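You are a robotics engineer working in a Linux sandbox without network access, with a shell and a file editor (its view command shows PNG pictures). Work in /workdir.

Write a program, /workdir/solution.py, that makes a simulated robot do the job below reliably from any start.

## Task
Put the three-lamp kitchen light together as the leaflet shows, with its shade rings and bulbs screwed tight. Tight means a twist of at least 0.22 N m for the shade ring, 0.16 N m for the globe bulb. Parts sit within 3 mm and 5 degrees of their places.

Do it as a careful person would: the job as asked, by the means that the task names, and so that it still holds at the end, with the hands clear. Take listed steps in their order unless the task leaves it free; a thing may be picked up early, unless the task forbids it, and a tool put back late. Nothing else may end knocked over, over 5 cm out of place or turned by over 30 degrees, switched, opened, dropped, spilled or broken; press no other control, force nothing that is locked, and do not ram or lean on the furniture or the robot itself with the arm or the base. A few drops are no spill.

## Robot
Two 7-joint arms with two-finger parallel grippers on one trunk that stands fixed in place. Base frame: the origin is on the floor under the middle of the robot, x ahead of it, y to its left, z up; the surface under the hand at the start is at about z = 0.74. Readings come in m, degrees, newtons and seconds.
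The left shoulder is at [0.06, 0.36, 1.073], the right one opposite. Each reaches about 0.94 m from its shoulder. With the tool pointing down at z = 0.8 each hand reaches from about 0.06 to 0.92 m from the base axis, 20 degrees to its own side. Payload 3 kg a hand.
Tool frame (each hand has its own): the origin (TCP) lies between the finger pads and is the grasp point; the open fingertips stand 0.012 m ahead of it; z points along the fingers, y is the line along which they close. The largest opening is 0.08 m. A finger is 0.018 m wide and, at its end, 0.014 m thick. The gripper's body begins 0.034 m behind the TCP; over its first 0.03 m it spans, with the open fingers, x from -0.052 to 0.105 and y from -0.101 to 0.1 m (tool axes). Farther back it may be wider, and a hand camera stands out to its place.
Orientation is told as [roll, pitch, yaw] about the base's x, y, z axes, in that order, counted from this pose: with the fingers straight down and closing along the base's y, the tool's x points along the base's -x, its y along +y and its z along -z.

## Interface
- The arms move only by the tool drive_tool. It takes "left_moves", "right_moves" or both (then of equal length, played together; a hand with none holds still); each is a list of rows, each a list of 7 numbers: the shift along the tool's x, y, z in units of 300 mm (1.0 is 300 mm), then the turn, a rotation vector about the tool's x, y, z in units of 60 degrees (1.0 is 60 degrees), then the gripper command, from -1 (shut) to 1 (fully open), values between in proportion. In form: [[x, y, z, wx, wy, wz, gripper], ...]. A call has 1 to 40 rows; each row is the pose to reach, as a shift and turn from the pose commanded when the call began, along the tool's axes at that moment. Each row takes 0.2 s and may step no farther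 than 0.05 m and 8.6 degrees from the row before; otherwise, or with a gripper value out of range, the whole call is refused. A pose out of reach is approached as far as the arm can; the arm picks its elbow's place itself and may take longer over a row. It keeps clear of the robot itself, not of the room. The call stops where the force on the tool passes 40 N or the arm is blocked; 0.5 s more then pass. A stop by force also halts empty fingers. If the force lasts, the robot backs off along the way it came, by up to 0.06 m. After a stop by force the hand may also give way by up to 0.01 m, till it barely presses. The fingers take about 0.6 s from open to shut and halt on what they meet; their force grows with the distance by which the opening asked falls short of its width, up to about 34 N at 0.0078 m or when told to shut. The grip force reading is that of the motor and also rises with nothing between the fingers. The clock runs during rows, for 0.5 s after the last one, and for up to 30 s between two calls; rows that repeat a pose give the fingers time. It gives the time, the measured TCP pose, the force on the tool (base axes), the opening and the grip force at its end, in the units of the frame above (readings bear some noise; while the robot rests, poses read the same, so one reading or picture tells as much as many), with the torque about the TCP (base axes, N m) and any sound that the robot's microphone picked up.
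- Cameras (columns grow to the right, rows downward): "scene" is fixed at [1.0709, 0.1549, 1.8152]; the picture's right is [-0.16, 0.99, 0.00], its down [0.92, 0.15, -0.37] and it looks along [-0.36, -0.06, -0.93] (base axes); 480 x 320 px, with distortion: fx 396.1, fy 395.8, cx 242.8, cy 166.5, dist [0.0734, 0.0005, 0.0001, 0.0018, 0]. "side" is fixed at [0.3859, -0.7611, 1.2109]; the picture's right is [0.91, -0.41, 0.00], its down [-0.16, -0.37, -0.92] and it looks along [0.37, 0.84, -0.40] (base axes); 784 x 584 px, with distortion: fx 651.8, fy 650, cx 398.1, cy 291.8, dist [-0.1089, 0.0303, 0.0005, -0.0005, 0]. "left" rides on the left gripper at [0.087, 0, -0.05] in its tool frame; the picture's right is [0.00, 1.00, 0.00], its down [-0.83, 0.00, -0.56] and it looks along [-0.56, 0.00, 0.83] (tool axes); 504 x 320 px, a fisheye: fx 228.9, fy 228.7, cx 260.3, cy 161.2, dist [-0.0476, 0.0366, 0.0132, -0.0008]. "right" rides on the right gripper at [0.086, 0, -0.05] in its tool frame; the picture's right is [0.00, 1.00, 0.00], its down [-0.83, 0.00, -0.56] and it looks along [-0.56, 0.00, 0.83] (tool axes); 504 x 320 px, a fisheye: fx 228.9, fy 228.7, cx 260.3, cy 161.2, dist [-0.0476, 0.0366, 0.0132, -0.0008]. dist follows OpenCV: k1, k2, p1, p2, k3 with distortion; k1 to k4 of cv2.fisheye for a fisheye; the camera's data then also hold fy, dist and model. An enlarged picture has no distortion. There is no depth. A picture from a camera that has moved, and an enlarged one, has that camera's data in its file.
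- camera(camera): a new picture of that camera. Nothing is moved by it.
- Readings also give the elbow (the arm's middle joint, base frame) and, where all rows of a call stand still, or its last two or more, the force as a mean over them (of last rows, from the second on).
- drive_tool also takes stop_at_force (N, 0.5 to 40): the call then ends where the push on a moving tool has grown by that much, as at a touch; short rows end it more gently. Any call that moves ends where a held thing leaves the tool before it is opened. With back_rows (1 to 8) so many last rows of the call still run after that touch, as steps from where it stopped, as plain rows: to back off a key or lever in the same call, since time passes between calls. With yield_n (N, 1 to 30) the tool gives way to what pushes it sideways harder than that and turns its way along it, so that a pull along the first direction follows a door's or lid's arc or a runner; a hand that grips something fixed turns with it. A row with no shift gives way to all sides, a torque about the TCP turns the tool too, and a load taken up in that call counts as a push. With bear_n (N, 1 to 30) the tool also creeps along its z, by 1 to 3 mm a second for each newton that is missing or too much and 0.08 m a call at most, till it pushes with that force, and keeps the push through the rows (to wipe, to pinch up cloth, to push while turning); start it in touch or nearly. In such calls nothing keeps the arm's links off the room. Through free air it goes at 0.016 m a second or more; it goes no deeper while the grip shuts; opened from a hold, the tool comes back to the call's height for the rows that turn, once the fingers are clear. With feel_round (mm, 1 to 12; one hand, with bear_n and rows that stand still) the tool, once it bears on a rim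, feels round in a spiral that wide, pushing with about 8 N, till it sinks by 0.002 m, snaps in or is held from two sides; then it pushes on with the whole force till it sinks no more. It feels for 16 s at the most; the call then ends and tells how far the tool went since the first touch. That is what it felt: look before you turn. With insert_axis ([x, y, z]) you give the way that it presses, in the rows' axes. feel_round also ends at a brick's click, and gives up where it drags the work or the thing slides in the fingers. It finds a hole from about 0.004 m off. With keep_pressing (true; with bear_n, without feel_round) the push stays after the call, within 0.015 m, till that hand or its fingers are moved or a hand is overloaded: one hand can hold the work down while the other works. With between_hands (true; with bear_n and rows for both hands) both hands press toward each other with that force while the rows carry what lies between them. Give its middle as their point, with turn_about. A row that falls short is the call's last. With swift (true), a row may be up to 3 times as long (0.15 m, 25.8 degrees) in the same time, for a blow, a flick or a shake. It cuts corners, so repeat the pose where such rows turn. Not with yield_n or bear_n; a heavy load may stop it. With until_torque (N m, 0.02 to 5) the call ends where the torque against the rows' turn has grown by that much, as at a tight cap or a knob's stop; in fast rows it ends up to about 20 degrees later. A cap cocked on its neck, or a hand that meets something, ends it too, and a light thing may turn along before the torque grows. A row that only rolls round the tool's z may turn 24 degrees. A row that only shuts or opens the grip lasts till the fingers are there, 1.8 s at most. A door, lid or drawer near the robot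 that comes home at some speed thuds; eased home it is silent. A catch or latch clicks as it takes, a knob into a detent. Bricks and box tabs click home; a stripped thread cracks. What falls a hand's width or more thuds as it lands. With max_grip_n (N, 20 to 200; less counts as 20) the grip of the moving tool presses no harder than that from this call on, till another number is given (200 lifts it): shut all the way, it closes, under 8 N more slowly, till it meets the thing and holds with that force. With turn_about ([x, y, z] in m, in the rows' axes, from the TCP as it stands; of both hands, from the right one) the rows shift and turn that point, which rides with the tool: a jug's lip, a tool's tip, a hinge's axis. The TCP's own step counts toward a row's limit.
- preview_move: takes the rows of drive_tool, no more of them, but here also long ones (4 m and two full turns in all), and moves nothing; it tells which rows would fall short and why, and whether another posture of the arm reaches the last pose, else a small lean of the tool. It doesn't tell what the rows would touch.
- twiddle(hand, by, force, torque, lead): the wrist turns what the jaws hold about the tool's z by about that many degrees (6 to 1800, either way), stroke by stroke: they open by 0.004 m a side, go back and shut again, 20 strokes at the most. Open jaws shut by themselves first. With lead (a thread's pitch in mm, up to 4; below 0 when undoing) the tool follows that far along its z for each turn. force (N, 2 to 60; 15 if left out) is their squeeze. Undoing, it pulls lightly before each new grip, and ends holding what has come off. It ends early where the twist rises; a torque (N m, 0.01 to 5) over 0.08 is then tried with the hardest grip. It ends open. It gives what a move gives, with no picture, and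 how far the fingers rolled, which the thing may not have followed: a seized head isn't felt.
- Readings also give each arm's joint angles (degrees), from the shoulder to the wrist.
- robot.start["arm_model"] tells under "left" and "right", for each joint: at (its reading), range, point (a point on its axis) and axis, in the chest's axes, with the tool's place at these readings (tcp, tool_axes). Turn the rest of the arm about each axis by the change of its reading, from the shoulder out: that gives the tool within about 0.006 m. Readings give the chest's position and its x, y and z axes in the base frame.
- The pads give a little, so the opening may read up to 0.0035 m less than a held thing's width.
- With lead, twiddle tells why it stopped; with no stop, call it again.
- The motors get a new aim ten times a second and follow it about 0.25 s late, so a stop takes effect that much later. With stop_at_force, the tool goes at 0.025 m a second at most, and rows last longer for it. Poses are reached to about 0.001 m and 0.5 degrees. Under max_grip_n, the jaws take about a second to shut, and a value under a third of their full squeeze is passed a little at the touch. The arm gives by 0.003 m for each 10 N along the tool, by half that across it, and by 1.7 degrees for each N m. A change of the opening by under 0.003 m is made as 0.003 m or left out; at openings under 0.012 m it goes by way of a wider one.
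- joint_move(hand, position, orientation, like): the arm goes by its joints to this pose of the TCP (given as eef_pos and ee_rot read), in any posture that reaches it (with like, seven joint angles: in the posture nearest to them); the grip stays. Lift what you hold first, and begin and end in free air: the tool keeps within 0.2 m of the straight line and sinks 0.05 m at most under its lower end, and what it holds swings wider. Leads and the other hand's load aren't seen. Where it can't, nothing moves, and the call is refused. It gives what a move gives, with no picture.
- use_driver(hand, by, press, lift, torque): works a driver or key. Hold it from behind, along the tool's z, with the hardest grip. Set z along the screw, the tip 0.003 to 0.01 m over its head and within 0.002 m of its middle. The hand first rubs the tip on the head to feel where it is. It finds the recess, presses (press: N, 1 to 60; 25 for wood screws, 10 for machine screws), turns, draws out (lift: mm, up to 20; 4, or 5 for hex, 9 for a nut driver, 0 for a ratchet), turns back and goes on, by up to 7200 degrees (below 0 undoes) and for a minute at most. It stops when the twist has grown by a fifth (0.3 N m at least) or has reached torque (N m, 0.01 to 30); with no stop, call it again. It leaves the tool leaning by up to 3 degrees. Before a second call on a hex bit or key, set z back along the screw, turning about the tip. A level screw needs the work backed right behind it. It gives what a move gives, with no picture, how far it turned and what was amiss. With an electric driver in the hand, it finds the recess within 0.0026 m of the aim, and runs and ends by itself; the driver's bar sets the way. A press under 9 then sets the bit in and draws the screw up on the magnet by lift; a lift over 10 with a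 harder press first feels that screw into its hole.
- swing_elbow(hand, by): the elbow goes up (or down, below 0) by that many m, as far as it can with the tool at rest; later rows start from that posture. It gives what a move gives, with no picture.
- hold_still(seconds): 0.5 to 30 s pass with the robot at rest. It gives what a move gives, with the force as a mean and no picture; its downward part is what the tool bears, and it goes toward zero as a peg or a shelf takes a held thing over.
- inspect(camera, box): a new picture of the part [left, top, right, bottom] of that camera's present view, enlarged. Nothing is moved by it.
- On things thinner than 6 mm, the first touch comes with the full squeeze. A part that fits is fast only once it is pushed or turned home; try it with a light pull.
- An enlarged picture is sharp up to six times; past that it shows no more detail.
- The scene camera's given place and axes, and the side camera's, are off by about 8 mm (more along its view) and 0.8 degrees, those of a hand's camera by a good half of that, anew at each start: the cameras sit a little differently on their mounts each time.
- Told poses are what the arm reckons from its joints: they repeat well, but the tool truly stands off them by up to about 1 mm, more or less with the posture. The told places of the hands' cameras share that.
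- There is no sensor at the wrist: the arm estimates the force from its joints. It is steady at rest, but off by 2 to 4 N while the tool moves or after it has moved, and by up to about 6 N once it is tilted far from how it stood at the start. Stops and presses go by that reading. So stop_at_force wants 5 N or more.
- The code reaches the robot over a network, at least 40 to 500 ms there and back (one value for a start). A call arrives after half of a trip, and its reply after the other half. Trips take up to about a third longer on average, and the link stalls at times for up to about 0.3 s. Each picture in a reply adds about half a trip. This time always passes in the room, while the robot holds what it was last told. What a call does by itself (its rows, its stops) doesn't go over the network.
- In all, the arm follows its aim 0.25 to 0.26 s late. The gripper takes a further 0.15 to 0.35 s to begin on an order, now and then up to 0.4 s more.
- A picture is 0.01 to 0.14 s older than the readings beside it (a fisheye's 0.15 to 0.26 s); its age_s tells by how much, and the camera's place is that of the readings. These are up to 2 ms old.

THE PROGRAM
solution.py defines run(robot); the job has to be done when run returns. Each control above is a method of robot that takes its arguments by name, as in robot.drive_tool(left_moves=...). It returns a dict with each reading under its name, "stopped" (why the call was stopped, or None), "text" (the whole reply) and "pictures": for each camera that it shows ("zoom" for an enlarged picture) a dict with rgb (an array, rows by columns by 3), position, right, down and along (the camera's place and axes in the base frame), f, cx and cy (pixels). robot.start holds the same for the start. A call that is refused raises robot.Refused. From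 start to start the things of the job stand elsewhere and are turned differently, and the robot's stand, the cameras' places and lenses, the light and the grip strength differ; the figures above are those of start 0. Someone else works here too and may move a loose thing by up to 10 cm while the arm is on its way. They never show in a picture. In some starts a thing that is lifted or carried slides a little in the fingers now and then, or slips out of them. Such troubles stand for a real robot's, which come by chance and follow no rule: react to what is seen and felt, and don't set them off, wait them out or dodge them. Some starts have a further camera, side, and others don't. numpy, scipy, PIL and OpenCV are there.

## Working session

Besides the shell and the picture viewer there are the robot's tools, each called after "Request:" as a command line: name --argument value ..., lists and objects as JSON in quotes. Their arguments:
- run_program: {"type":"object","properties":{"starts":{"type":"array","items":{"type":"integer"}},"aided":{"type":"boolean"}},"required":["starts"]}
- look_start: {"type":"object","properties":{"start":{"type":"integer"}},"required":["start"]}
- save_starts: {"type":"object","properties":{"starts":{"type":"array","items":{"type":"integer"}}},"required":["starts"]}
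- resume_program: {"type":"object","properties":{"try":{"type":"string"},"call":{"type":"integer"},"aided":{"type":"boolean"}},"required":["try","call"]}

Start 0 reads:
time: 0.0
left_eef_pos: [0.6121, 0.2947, 1.0171]
left_ee_rot: [0.0, 0.0, 0.0]
left_force: [0.0, 0.0, 0.0]
left_ft_torque: [0.0, 0.0, 0.0]
left_gripper_width: 0.0801
left_finger_force: 0.1
left_joint angles: [4.5, 4.7, 2.3, 121.1, -0.2, 54.3, 6.9]
left_elbow: [0.1671, 0.348, 1.3811]
right_eef_pos: [0.535, -0.2437, 1.0991]
right_ee_rot: [0.0, 0.0, 0.0]
right_force: [0.0, 0.0, 0.0]
right_ft_torque: [0.0, 0.0, 0.0]
right_gripper_width: 0.0801
right_finger_force: 0.0
right_joint angles: [6.9, -11.3, 6.5, 127.0, 1.4, 64.2, 12.6]
right_elbow: [0.077, -0.349, 1.3991]
chest position: [0.0001, -0.0001, 1.0731]
chest axes: [[1.0, -0.0002, 0.0], [0.0002, 1.0, 0.0], [0.0, 0.0, 1.0]]
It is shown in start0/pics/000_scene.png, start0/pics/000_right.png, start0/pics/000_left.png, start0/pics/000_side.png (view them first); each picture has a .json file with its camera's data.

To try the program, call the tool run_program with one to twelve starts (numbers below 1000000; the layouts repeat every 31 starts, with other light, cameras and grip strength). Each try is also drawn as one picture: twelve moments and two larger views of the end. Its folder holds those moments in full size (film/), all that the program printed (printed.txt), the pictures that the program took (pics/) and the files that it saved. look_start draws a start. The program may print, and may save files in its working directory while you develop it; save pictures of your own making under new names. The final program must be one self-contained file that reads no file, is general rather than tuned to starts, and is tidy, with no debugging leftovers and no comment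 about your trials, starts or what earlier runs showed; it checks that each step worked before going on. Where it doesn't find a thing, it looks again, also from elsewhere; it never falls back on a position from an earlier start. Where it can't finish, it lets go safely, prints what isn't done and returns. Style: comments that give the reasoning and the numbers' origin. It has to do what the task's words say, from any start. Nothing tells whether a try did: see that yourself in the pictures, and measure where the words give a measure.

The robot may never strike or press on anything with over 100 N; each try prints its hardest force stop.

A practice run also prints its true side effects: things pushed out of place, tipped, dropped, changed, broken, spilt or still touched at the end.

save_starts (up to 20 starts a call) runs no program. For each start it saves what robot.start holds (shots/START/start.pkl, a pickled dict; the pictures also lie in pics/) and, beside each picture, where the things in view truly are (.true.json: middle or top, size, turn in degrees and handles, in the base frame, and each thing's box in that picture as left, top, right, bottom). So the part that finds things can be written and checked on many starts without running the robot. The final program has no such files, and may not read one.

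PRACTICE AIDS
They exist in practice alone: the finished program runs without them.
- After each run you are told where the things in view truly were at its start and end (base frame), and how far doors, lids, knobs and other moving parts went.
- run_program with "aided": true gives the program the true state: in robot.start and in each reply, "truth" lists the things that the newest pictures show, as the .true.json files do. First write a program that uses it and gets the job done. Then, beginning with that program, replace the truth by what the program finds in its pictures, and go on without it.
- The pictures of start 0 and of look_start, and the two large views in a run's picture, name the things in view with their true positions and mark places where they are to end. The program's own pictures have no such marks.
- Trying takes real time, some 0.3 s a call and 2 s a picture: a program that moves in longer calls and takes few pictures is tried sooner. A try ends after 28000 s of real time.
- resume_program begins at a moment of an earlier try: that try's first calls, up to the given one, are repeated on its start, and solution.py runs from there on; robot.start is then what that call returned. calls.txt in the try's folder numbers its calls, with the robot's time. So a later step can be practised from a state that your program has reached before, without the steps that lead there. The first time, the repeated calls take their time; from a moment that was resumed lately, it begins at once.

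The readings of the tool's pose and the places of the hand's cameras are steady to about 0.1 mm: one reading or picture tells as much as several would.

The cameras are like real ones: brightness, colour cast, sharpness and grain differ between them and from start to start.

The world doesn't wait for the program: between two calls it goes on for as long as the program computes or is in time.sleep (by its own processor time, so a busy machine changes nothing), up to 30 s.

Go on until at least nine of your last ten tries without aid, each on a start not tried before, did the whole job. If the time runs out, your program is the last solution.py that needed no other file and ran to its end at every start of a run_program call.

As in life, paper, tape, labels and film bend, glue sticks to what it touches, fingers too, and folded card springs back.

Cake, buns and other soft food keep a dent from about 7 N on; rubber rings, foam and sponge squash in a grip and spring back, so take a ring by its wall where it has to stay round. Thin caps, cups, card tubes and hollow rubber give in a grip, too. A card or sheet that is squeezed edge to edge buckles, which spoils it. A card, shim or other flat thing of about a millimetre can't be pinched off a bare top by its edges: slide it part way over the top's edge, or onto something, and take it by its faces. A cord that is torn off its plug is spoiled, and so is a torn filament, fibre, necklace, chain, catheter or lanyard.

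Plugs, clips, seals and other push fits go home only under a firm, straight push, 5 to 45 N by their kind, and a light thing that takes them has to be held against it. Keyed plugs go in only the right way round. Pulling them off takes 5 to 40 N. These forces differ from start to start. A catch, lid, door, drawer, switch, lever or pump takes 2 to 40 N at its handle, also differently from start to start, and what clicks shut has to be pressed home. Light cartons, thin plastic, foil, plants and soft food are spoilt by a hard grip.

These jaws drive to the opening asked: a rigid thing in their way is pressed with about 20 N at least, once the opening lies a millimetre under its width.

```bash
cd /workdir; ls -laR . | head -50; nproc; free -g; python3 -c "import numpy, scipy, cv2, PIL; print(numpy.__version__, scipy.__version__, cv2.__version__, PIL.__version__)"; python3 --version; pip list 2>/dev/null
```

```text
.:
total 16
drwxr-xr-x  4 agent agent 4096 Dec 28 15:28 .
drwxr-xr-x 22 root  root  4096 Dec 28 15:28 ..
drwxr-xr-x  2 agent agent 4096 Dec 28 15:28 pics
drwxr-xr-x  3 agent agent 4096 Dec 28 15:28 start0

./pics:
total 8
drwxr-xr-x 2 agent agent 4096 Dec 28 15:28 .
drwxr-xr-x 4 agent agent 4096 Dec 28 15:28 ..

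./start0:
total 12
drwxr-xr-x 3 agent agent 4096 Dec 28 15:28 .
drwxr-xr-x 4 agent agent 4096 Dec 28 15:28 ..
drwxr-xr-x 2 agent agent 4096 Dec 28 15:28 pics

./start0/pics:
total 1392
drwxr-xr-x 2 agent agent   4096 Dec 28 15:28 .
drwxr-xr-x 3 agent agent   4096 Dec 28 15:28 ..
-rw-r--r-- 1 agent agent    272 Jan  1  1970 000_left.json
-rw-r--r-- 1 agent agent 250114 Jan  1  1970 000_left.png
-rw-r--r-- 1 agent agent    271 Jan  1  1970 000_right.json
-rw-r--r-- 1 agent agent 260722 Jan  1  1970 000_right.png
-rw-r--r-- 1 agent agent    274 Jan  1  1970 000_scene.json
-rw-r--r-- 1 agent agent 237762 Jan  1  1970 000_scene.png
-rw-r--r-- 1 agent agent    278 Jan  1  1970 000_side.json
-rw-r--r-- 1 agent agent 640622 Jan  1  1970 000_side.png
2
               total        used        free      shared  buff/cache   available
Mem:               3           0           3           0           0           3
Swap:              0           0           0
2.3.5 1.16.1 4.12.0 12.3.0
Python 3.13.15
```

View /workdir/start0/pics/000_scene.png

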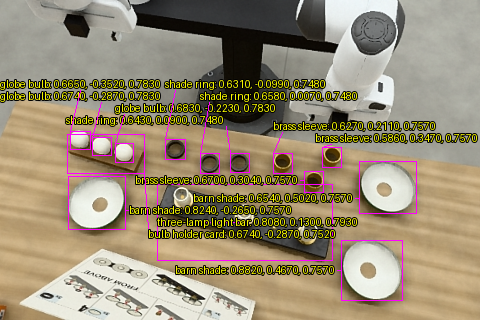

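View /workdir/start0/pics/000_side.png

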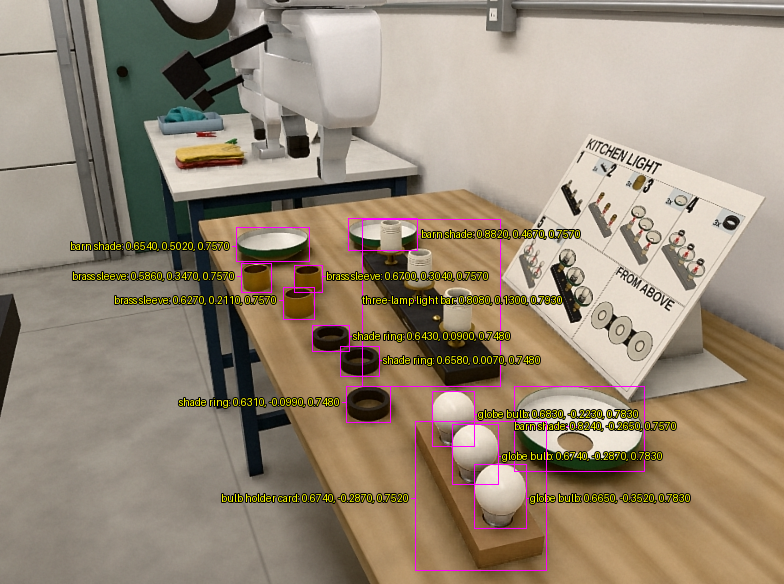

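View /workdir/start0/pics/000_left.png

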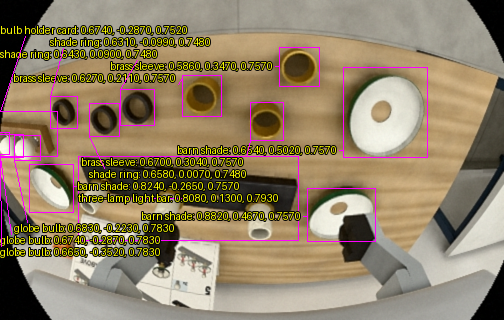

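View /workdir/start0/pics/000_right.png

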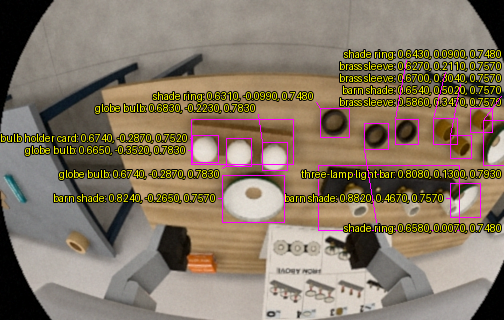

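Request:
save_starts --starts '[0,1,2,3,4,5,6,7,8,9,10,11,12,13,14,15,16,17,18,19]'

```text
shots/0: start.pkl, pics/000_scene.true.json, pics/000_right.true.json, pics/000_left.true.json, pics/000_side.true.json
shots/1: start.pkl, pics/000_scene.true.json, pics/000_right.true.json, pics/000_left.true.json, pics/000_side.true.json
shots/2: start.pkl, pics/000_scene.true.json, pics/000_right.true.json, pics/000_left.true.json, pics/000_side.true.json
shots/3: start.pkl, pics/000_scene.true.json, pics/000_right.true.json, pics/000_left.true.json, pics/000_side.true.json
shots/4: start.pkl, pics/000_scene.true.json, pics/000_right.true.json, pics/000_left.true.json, pics/000_side.true.json
shots/5: start.pkl, pics/000_scene.true.json, pics/000_right.true.json, pics/000_left.true.json, pics/000_side.true.json
shots/6: start.pkl, pics/000_scene.true.json, pics/000_right.true.json, pics/000_left.true.json, pics/000_side.true.json
shots/7: start.pkl, pics/000_scene.true.json, pics/000_right.true.json, pics/000_left.true.json, pics/000_side.true.json
shots/8: start.pkl, pics/000_scene.true.json, pics/000_right.true.json, pics/000_left.true.json, pics/000_side.true.json
shots/9: start.pkl, pics/000_scene.true.json, pics/000_right.true.json, pics/000_left.true.json, pics/000_side.true.json
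shots/10: start.pkl, pics/000_scene.true.json, pics/000_right.true.json, pics/000_left.true.json, pics/000_side.true.json
shots/11: start.pkl, pics/000_scene.true.json, pics/000_right.true.json, pics/000_left.true.json, pics/000_side.true.json
shots/12: start.pkl, pics/000_scene.true.json, pics/000_right.true.json, pics/000_left.true.json, pics/000_side.true.json
shots/13: start.pkl, pics/000_scene.true.json, pics/000_right.true.json, pics/000_left.true.json, pics/000_side.true.json
shots/14: start.pkl, pics/000_scene.true.json, pics/000_right.true.json, pics/000_left.true.json, pics/000_side.true.json
shots/15: start.pkl, pics/000_scene.true.json, pics/000_right.true.json, pics/000_left.true.json, pics/000_side.true.json
shots/16: start.pkl, pics/000_scene.true.json, pics/000_right.true.json, pics/000_left.true.json, pics/000_side.true.json
shots/17: start.pkl, pics/000_scene.true.json, pics/000_right.true.json, pics/000_left.true.json, pics/000_side.true.json
shots/18: start.pkl, pics/000_scene.true.json, pics/000_right.true.json, pics/000_left.true.json, pics/000_side.true.json
shots/19: start.pkl, pics/000_scene.true.json, pics/000_right.true.json, pics/000_left.true.json, pics/000_side.true.json
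```

```bash
cd /workdir; cat start0/pics/*.json
```

```text
{"position": [0.5251, 0.2937, 1.0669], "right": [0.0002, 1.0, -0.0011], "down": [0.8256, 0.0004, 0.5642], "along": [0.5642, -0.001, -0.8256], "f": 228.9, "cx": 260.3, "cy": 161.2, "fy": 228.7, "dist": [-0.0476, 0.0366, 0.0132, -0.0008], "model": "fisheye", "age_s": 0.204}{"position": [0.4489, -0.2438, 1.1496], "right": [0.0003, 1.0, -0.0009], "down": [0.826, 0.0002, 0.5637], "along": [0.5637, -0.001, -0.826], "f": 228.9, "cx": 260.3, "cy": 161.2, "fy": 228.7, "dist": [-0.0476, 0.0366, 0.0132, -0.0008], "model": "fisheye", "age_s": 0.215}{"position": [1.0709, 0.1549, 1.8152], "right": [-0.1601, 0.9871, 0.0], "down": [0.9174, 0.1488, -0.369], "along": [-0.3642, -0.0591, -0.9294], "f": 396.1, "cx": 242.8, "cy": 166.5, "fy": 395.8, "dist": [0.0734, 0.0005, 0.0001, 0.0018, 0], "model": "radial", "age_s": 0.021}{"position": [0.3859, -0.7611, 1.2109], "right": [0.9126, -0.4088, 0.0], "down": [-0.1648, -0.3679, -0.9151], "along": [0.3741, 0.8352, -0.4031], "f": 651.8, "cx": 398.1, "cy": 291.8, "fy": 650.0, "dist": [-0.1089, 0.0303, 0.0005, -0.0005, 0], "model": "radial", "age_s": 0.046}
```

```bash
cd /workdir; ls shots/0 shots/0/pics; cat shots/0/pics/000_scene.true.json; python3 -c "
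import pickle
s=pickle.load(open('shots/0/start.pkl','rb'))
for k,v in s.items():
    if k=='pictures':
        for c,p in v.items(): print(c,{a:(b if a!='rgb' else b.shape) for a,b in p.items()})
    else: print(k,repr(v))
"
```

```text
shots/0:
pics
start.pkl

shots/0/pics:
000_left.json
000_left.png
000_left.true.json
000_right.json
000_right.png
000_right.true.json
000_scene.json
000_scene.png
000_scene.true.json
000_side.json
000_side.png
000_side.true.json
{"time_s": 0.0, "things": [{"name": "three-lamp light bar", "centre": [0.808, 0.13, 0.793], "size": [0.46, 0.08, 0.105], "yaw": -97.0, "tilt": 0, "foot_top_z": [0.74, 0.845], "box": [157, 184, 332, 260]}, {"name": "brass sleeve", "centre": [0.586, 0.347, 0.757], "size": [0.048, 0.048, 0.035], "yaw": -84.0, "tilt": 0, "foot_top_z": [0.74, 0.775], "box": [322, 147, 341, 167]}, {"name": "barn shade", "centre": [0.654, 0.502, 0.757], "size": [0.145, 0.145, 0.034], "yaw": -98.0, "tilt": 0, "foot_top_z": [0.74, 0.774], "box": [359, 161, 416, 213]}, {"name": "brass sleeve", "centre": [0.67, 0.304, 0.757], "size": [0.048, 0.048, 0.035], "yaw": -80.0, "tilt": 0, "foot_top_z": [0.74, 0.775], "box": [304, 171, 323, 192]}, {"name": "barn shade", "centre": [0.882, 0.467, 0.757], "size": [0.145, 0.145, 0.034], "yaw": -100.0, "tilt": 0, "foot_top_z": [0.74, 0.774], "box": [341, 240, 402, 300]}, {"name": "brass sleeve", "centre": [0.627, 0.211, 0.757], "size": [0.048, 0.048, 0.035], "yaw": -104.0, "tilt": 0, "foot_top_z": [0.74, 0.775], "box": [273, 153, 292, 173]}, {"name": "barn shade", "centre": [0.824, -0.265, 0.757], "size": [0.145, 0.145, 0.034], "yaw": -90.0, "tilt": 0, "foot_top_z": [0.74, 0.774], "box": [68, 176, 125, 229]}, {"name": "shade ring", "centre": [0.643, 0.09, 0.748], "size": [0.054, 0.054, 0.016], "yaw": -109.0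, "tilt": 0, "foot_top_z": [0.74, 0.756], "box": [230, 153, 249, 172]}, {"name": "globe bulb", "centre": [0.683, -0.223, 0.783], "size": [0.047, 0.047, 0.077], "yaw": -98.0, "tilt": 0, "foot_top_z": [0.744, 0.821], "box": [115, 143, 133, 162]}, {"name": "shade ring", "centre": [0.658, 0.007, 0.748], "size": [0.054, 0.054, 0.016], "yaw": -90.0, "tilt": 0, "foot_top_z": [0.74, 0.756], "box": [200, 153, 219, 173]}, {"name": "globe bulb", "centre": [0.674, -0.287, 0.783], "size": [0.047, 0.047, 0.077], "yaw": -98.0, "tilt": 0, "foot_top_z": [0.744, 0.821], "box": [92, 137, 111, 155]}, {"name": "shade ring", "centre": [0.631, -0.099, 0.748], "size": [0.054, 0.054, 0.016], "yaw": -108.0, "tilt": 0, "foot_top_z": [0.74, 0.756], "box": [165, 139, 185, 159]}, {"name": "globe bulb", "centre": [0.665, -0.352, 0.783], "size": [0.047, 0.047, 0.077], "yaw": -98.0, "tilt": 0, "foot_top_z": [0.744, 0.821], "box": [70, 131, 90, 149]}, {"name": "bulb holder card", "centre": [0.674, -0.287, 0.752], "size": [0.2, 0.064, 0.024], "yaw": -98.0, "tilt": 0, "foot_top_z": [0.74, 0.764], "box": [67, 134, 144, 173]}]}stopped None
text 'time: 0.0\nleft_eef_pos: [0.6121, 0.2947, 1.0171]\nleft_ee_rot: [0.0, 0.0, 0.0]\nleft_force: [0.0, 0.0, 0.0]\nleft_ft_torque: [0.0, 0.0, 0.0]\nleft_gripper_width: 0.0801\nleft_finger_force: 0.1\nleft_joint angles: [4.5, 4.7, 2.3, 121.1, -0.2, 54.3, 6.9]\nleft_elbow: [0.1671, 0.348, 1.3811]\nright_eef_pos: [0.535, -0.2437, 1.0991]\nright_ee_rot: [0.0, 0.0, 0.0]\nright_force: [0.0, 0.0, 0.0]\nright_ft_torque: [0.0, 0.0, 0.0]\nright_gripper_width: 0.0801\nright_finger_force: 0.0\nright_joint angles: [6.9, -11.3, 6.5, 127.0, 1.4, 64.2, 12.6]\nright_elbow: [0.077, -0.349, 1.3991]\nchest position: [0.0001, -0.0001, 1.0731]\nchest axes: [[1.0, -0.0002, 0.0], [0.0002, 1.0, 0.0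], [0.0, 0.0, 1.0]]'
time 0.0
left_eef_pos [0.6121, 0.2947, 1.0171]
left_ee_rot [0.0, 0.0, 0.0]
left_force [0.0, 0.0, 0.0]
left_ft_torque [0.0, 0.0, 0.0]
left_gripper_width 0.0801
left_finger_force 0.1
left_joint angles [4.5, 4.7, 2.3, 121.1, -0.2, 54.3, 6.9]
left_elbow [0.1671, 0.348, 1.3811]
right_eef_pos [0.535, -0.2437, 1.0991]
right_ee_rot [0.0, 0.0, 0.0]
right_force [0.0, 0.0, 0.0]
right_ft_torque [0.0, 0.0, 0.0]
right_gripper_width 0.0801
right_finger_force 0.0
right_joint angles [6.9, -11.3, 6.5, 127.0, 1.4, 64.2, 12.6]
right_elbow [0.077, -0.349, 1.3991]
chest position [0.0001, -0.0001, 1.0731]
chest axes [[1.0, -0.0002, 0.0], [0.0002, 1.0, 0.0], [0.0, 0.0, 1.0]]
scene {'position': array([1.0709, 0.1549, 1.8152]), 'right': array([-0.1601,  0.9871,  0.    ]), 'down': array([ 0.9174,  0.1488, -0.369 ]), 'along': array([-0.3642, -0.0591, -0.9294]), 'f': 396.1, 'cx': 242.8, 'cy': 166.5, 'fy': 395.8, 'dist': array([0.0734, 0.0005, 0.0001, 0.0018, 0.    ]), 'model': 'radial', 'age_s': 0.021, 'rgb': (320, 480, 3)}
right {'position': array([ 0.4489, -0.2438,  1.1496]), 'right': array([ 3.e-04,  1.e+00, -9.e-04]), 'down': array([8.260e-01, 2.000e-04, 5.637e-01]), 'along': array([ 0.5637, -0.001 , -0.826 ]), 'f': 228.9, 'cx': 260.3, 'cy': 161.2, 'fy': 228.7, 'dist': array([-0.0476,  0.0366,  0.0132, -0.0008]), 'model': 'fisheye', 'age_s': 0.215, 'rgb': (320, 504, 3)}
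left {'position': array([0.5251, 0.2937, 1.0669]), 'right': array([ 2.0e-04,  1.0e+00, -1.1e-03]), 'down': array([8.256e-01, 4.000e-04, 5.642e-01]), 'along': array([ 0.5642, -0.001 , -0.8256]), 'f': 228.9, 'cx': 260.3, 'cy': 161.2, 'fy': 228.7, 'dist': array([-0.0476,  0.0366,  0.0132, -0.0008]), 'model': 'fisheye', 'age_s': 0.204, 'rgb': (320, 504, 3)}
side {'position': array([ 0.3859, -0.7611,  1.2109]), 'right': array([ 0.9126, -0.4088,  0.    ]), 'down': array([-0.1648, -0.3679, -0.9151]), 'along': array([ 0.3741,  0.8352, -0.4031]), 'f': 651.8, 'cx': 398.1, 'cy': 291.8, 'fy': 650.0, 'dist': array([-0.1089,  0.0303,  0.0005, -0.0005,  0.    ]), 'model': 'radial', 'age_s': 0.046, 'rgb': (584, 784, 3)}
arm_model {'left': {'at': [4.46, 4.66, 2.29, 121.07, -0.22, 54.25, 6.88], 'range': [[-164.0, 164.0], [-99.0, 99.0], [-164.0, 164.0], [6.0, 174.0], [-164.0, 164.0], [-33.0, 179.0], [-209.0, 119.0]], 'point': [[0.06, 0.36, 0.0], [0.06, 0.36, 0.0], [0.0856, 0.358, 0.315], [0.1672, 0.3483, 0.3083], [0.5246, 0.3055, 0.151], [0.5246, 0.3055, 0.151], [0.612, 0.295, 0.0441]], 'axis': [[0.0, 0.0, -1.0], [0.0778, 0.997, 0.0], [-0.0809, 0.0063, -0.9967], [0.1175, 0.9931, -0.0032], [-0.806, 0.0973, 0.5839], [0.1197, 0.9928, -0.0001], [-0.0004, 0.0002, 1.0]], 'slides': [False, False, False, False, False, False, False], 'tcp': [0.612, 0.2949, -0.0559], 'tool_axes': [[-1.0, -0.0001, -0.0004], [-0.0001, 1.0, -0.0002], [0.0004, -0.0002, -1.0]]}, 'right': {'at': [6.93, -11.3, 6.48, 127.03, 1.4, 64.22, 12.64], 'range': [[-164.0, 164.0], [-99.0, 99.0], [-164.0, 164.0], [6.0, 174.0], [-164.0, 164.0], [-33.0, 179.0], [-209.0, 119.0]], 'point': [[0.06, -0.36, 0.0], [0.06, -0.36, 0.0], [-0.0015, -0.3675, 0.3099], [0.0772, -0.3485, 0.3259], [0.4491, -0.2629, 0.2331], [0.4491, -0.2629, 0.2331], [0.535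, -0.2436, 0.1261]], 'axis': [[0.0, 0.0, 1.0], [-0.1206, 0.9927, 0.0], [-0.1945, -0.0236, 0.9806], [-0.2296, 0.973, -0.0221], [0.8785, 0.1974, -0.4351], [-0.2193, 0.9757, -0.0001], [-0.0002, -0.0001, -1.0]], 'slides': [False, False, False, False, False, False, False], 'tcp': [0.5349, -0.2436, 0.0261], 'tool_axes': [[-1.0, -0.0004, 0.0002], [-0.0004, 1.0, -0.0001], [-0.0002, -0.0001, -1.0]]}}
```

Request:
save_starts --starts '[20,21,22,23,24,25,26,27,28,29,30]'

```text
shots/20: start.pkl, pics/000_scene.true.json, pics/000_right.true.json, pics/000_left.true.json, pics/000_side.true.json
shots/21: start.pkl, pics/000_scene.true.json, pics/000_right.true.json, pics/000_left.true.json, pics/000_side.true.json
shots/22: start.pkl, pics/000_scene.true.json, pics/000_right.true.json, pics/000_left.true.json, pics/000_side.true.json
shots/23: start.pkl, pics/000_scene.true.json, pics/000_right.true.json, pics/000_left.true.json, pics/000_side.true.json
shots/24: start.pkl, pics/000_scene.true.json, pics/000_right.true.json, pics/000_left.true.json, pics/000_side.true.json
shots/25: start.pkl, pics/000_scene.true.json, pics/000_right.true.json, pics/000_left.true.json, pics/000_side.true.json
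shots/26: start.pkl, pics/000_scene.true.json, pics/000_right.true.json, pics/000_left.true.json, pics/000_side.true.json
shots/27: start.pkl, pics/000_scene.true.json, pics/000_right.true.json, pics/000_left.true.json, pics/000_side.true.json
shots/28: start.pkl, pics/000_scene.true.json, pics/000_right.true.json, pics/000_left.true.json, pics/000_side.true.json
shots/29: start.pkl, pics/000_scene.true.json, pics/000_right.true.json, pics/000_left.true.json, pics/000_side.true.json
shots/30: start.pkl, pics/000_scene.true.json, pics/000_right.true.json, pics/000_left.true.json, pics/000_side.true.json
```

```bash
cd /workdir; mkdir -p dev tmp; cat > dev/montage.py <<'E'
import sys, cv2, numpy as np
def montage(files, cols, out, scale=1.0, labels=None):
    ims=[]
    for i,f in enumerate(files):
        im=cv2.imread(f) if isinstance(f,str) else f
        if im is None: im=np.zeros((100,100,3),np.uint8)
        if scale!=1: im=cv2.resize(im,None,fx=scale,fy=scale,interpolation=cv2.INTER_AREA if scale<1 else cv2.INTER_CUBIC)
        im=im.copy()
        if labels: cv2.putText(im,str(labels[i]),(4,16),cv2.FONT_HERSHEY_SIMPLEX,0.55,(0,0,255),2)
        ims.append(im)
    h=max(i.shape[0] for i in ims); w=max(i.shape[1] for i in ims)
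    rows=(len(ims)+cols-1)//cols
    M=np.zeros((rows*h,cols*w,3),np.uint8)
    for k,im in enumerate(ims):
        r,c=divmod(k,cols); M[r*h:r*h+im.shape[0],c*w:c*w+im.shape[1]]=im
    cv2.imwrite(out,M)
E
python3 - <<'E'
import sys; sys.path.insert(0,'dev')
from montage import montage
montage([f'shots/{i}/pics/000_scene.png' for i in range(16)],4,'tmp/m1.png',1.0,list(range(16)))
montage([f'shots/{i}/pics/000_scene.png' for i in range(16,31)],4,'tmp/m2.png',1.0,list(range(16,31)))
import cv2
im=cv2.imread('shots/0/pics/000_side.png'); cv2.imwrite('tmp/a.png',cv2.resize(im[120:420,480:784],None,fx=4,fy=4,interpolation=cv2.INTER_CUBIC))
E
```

```text
(no output)
```

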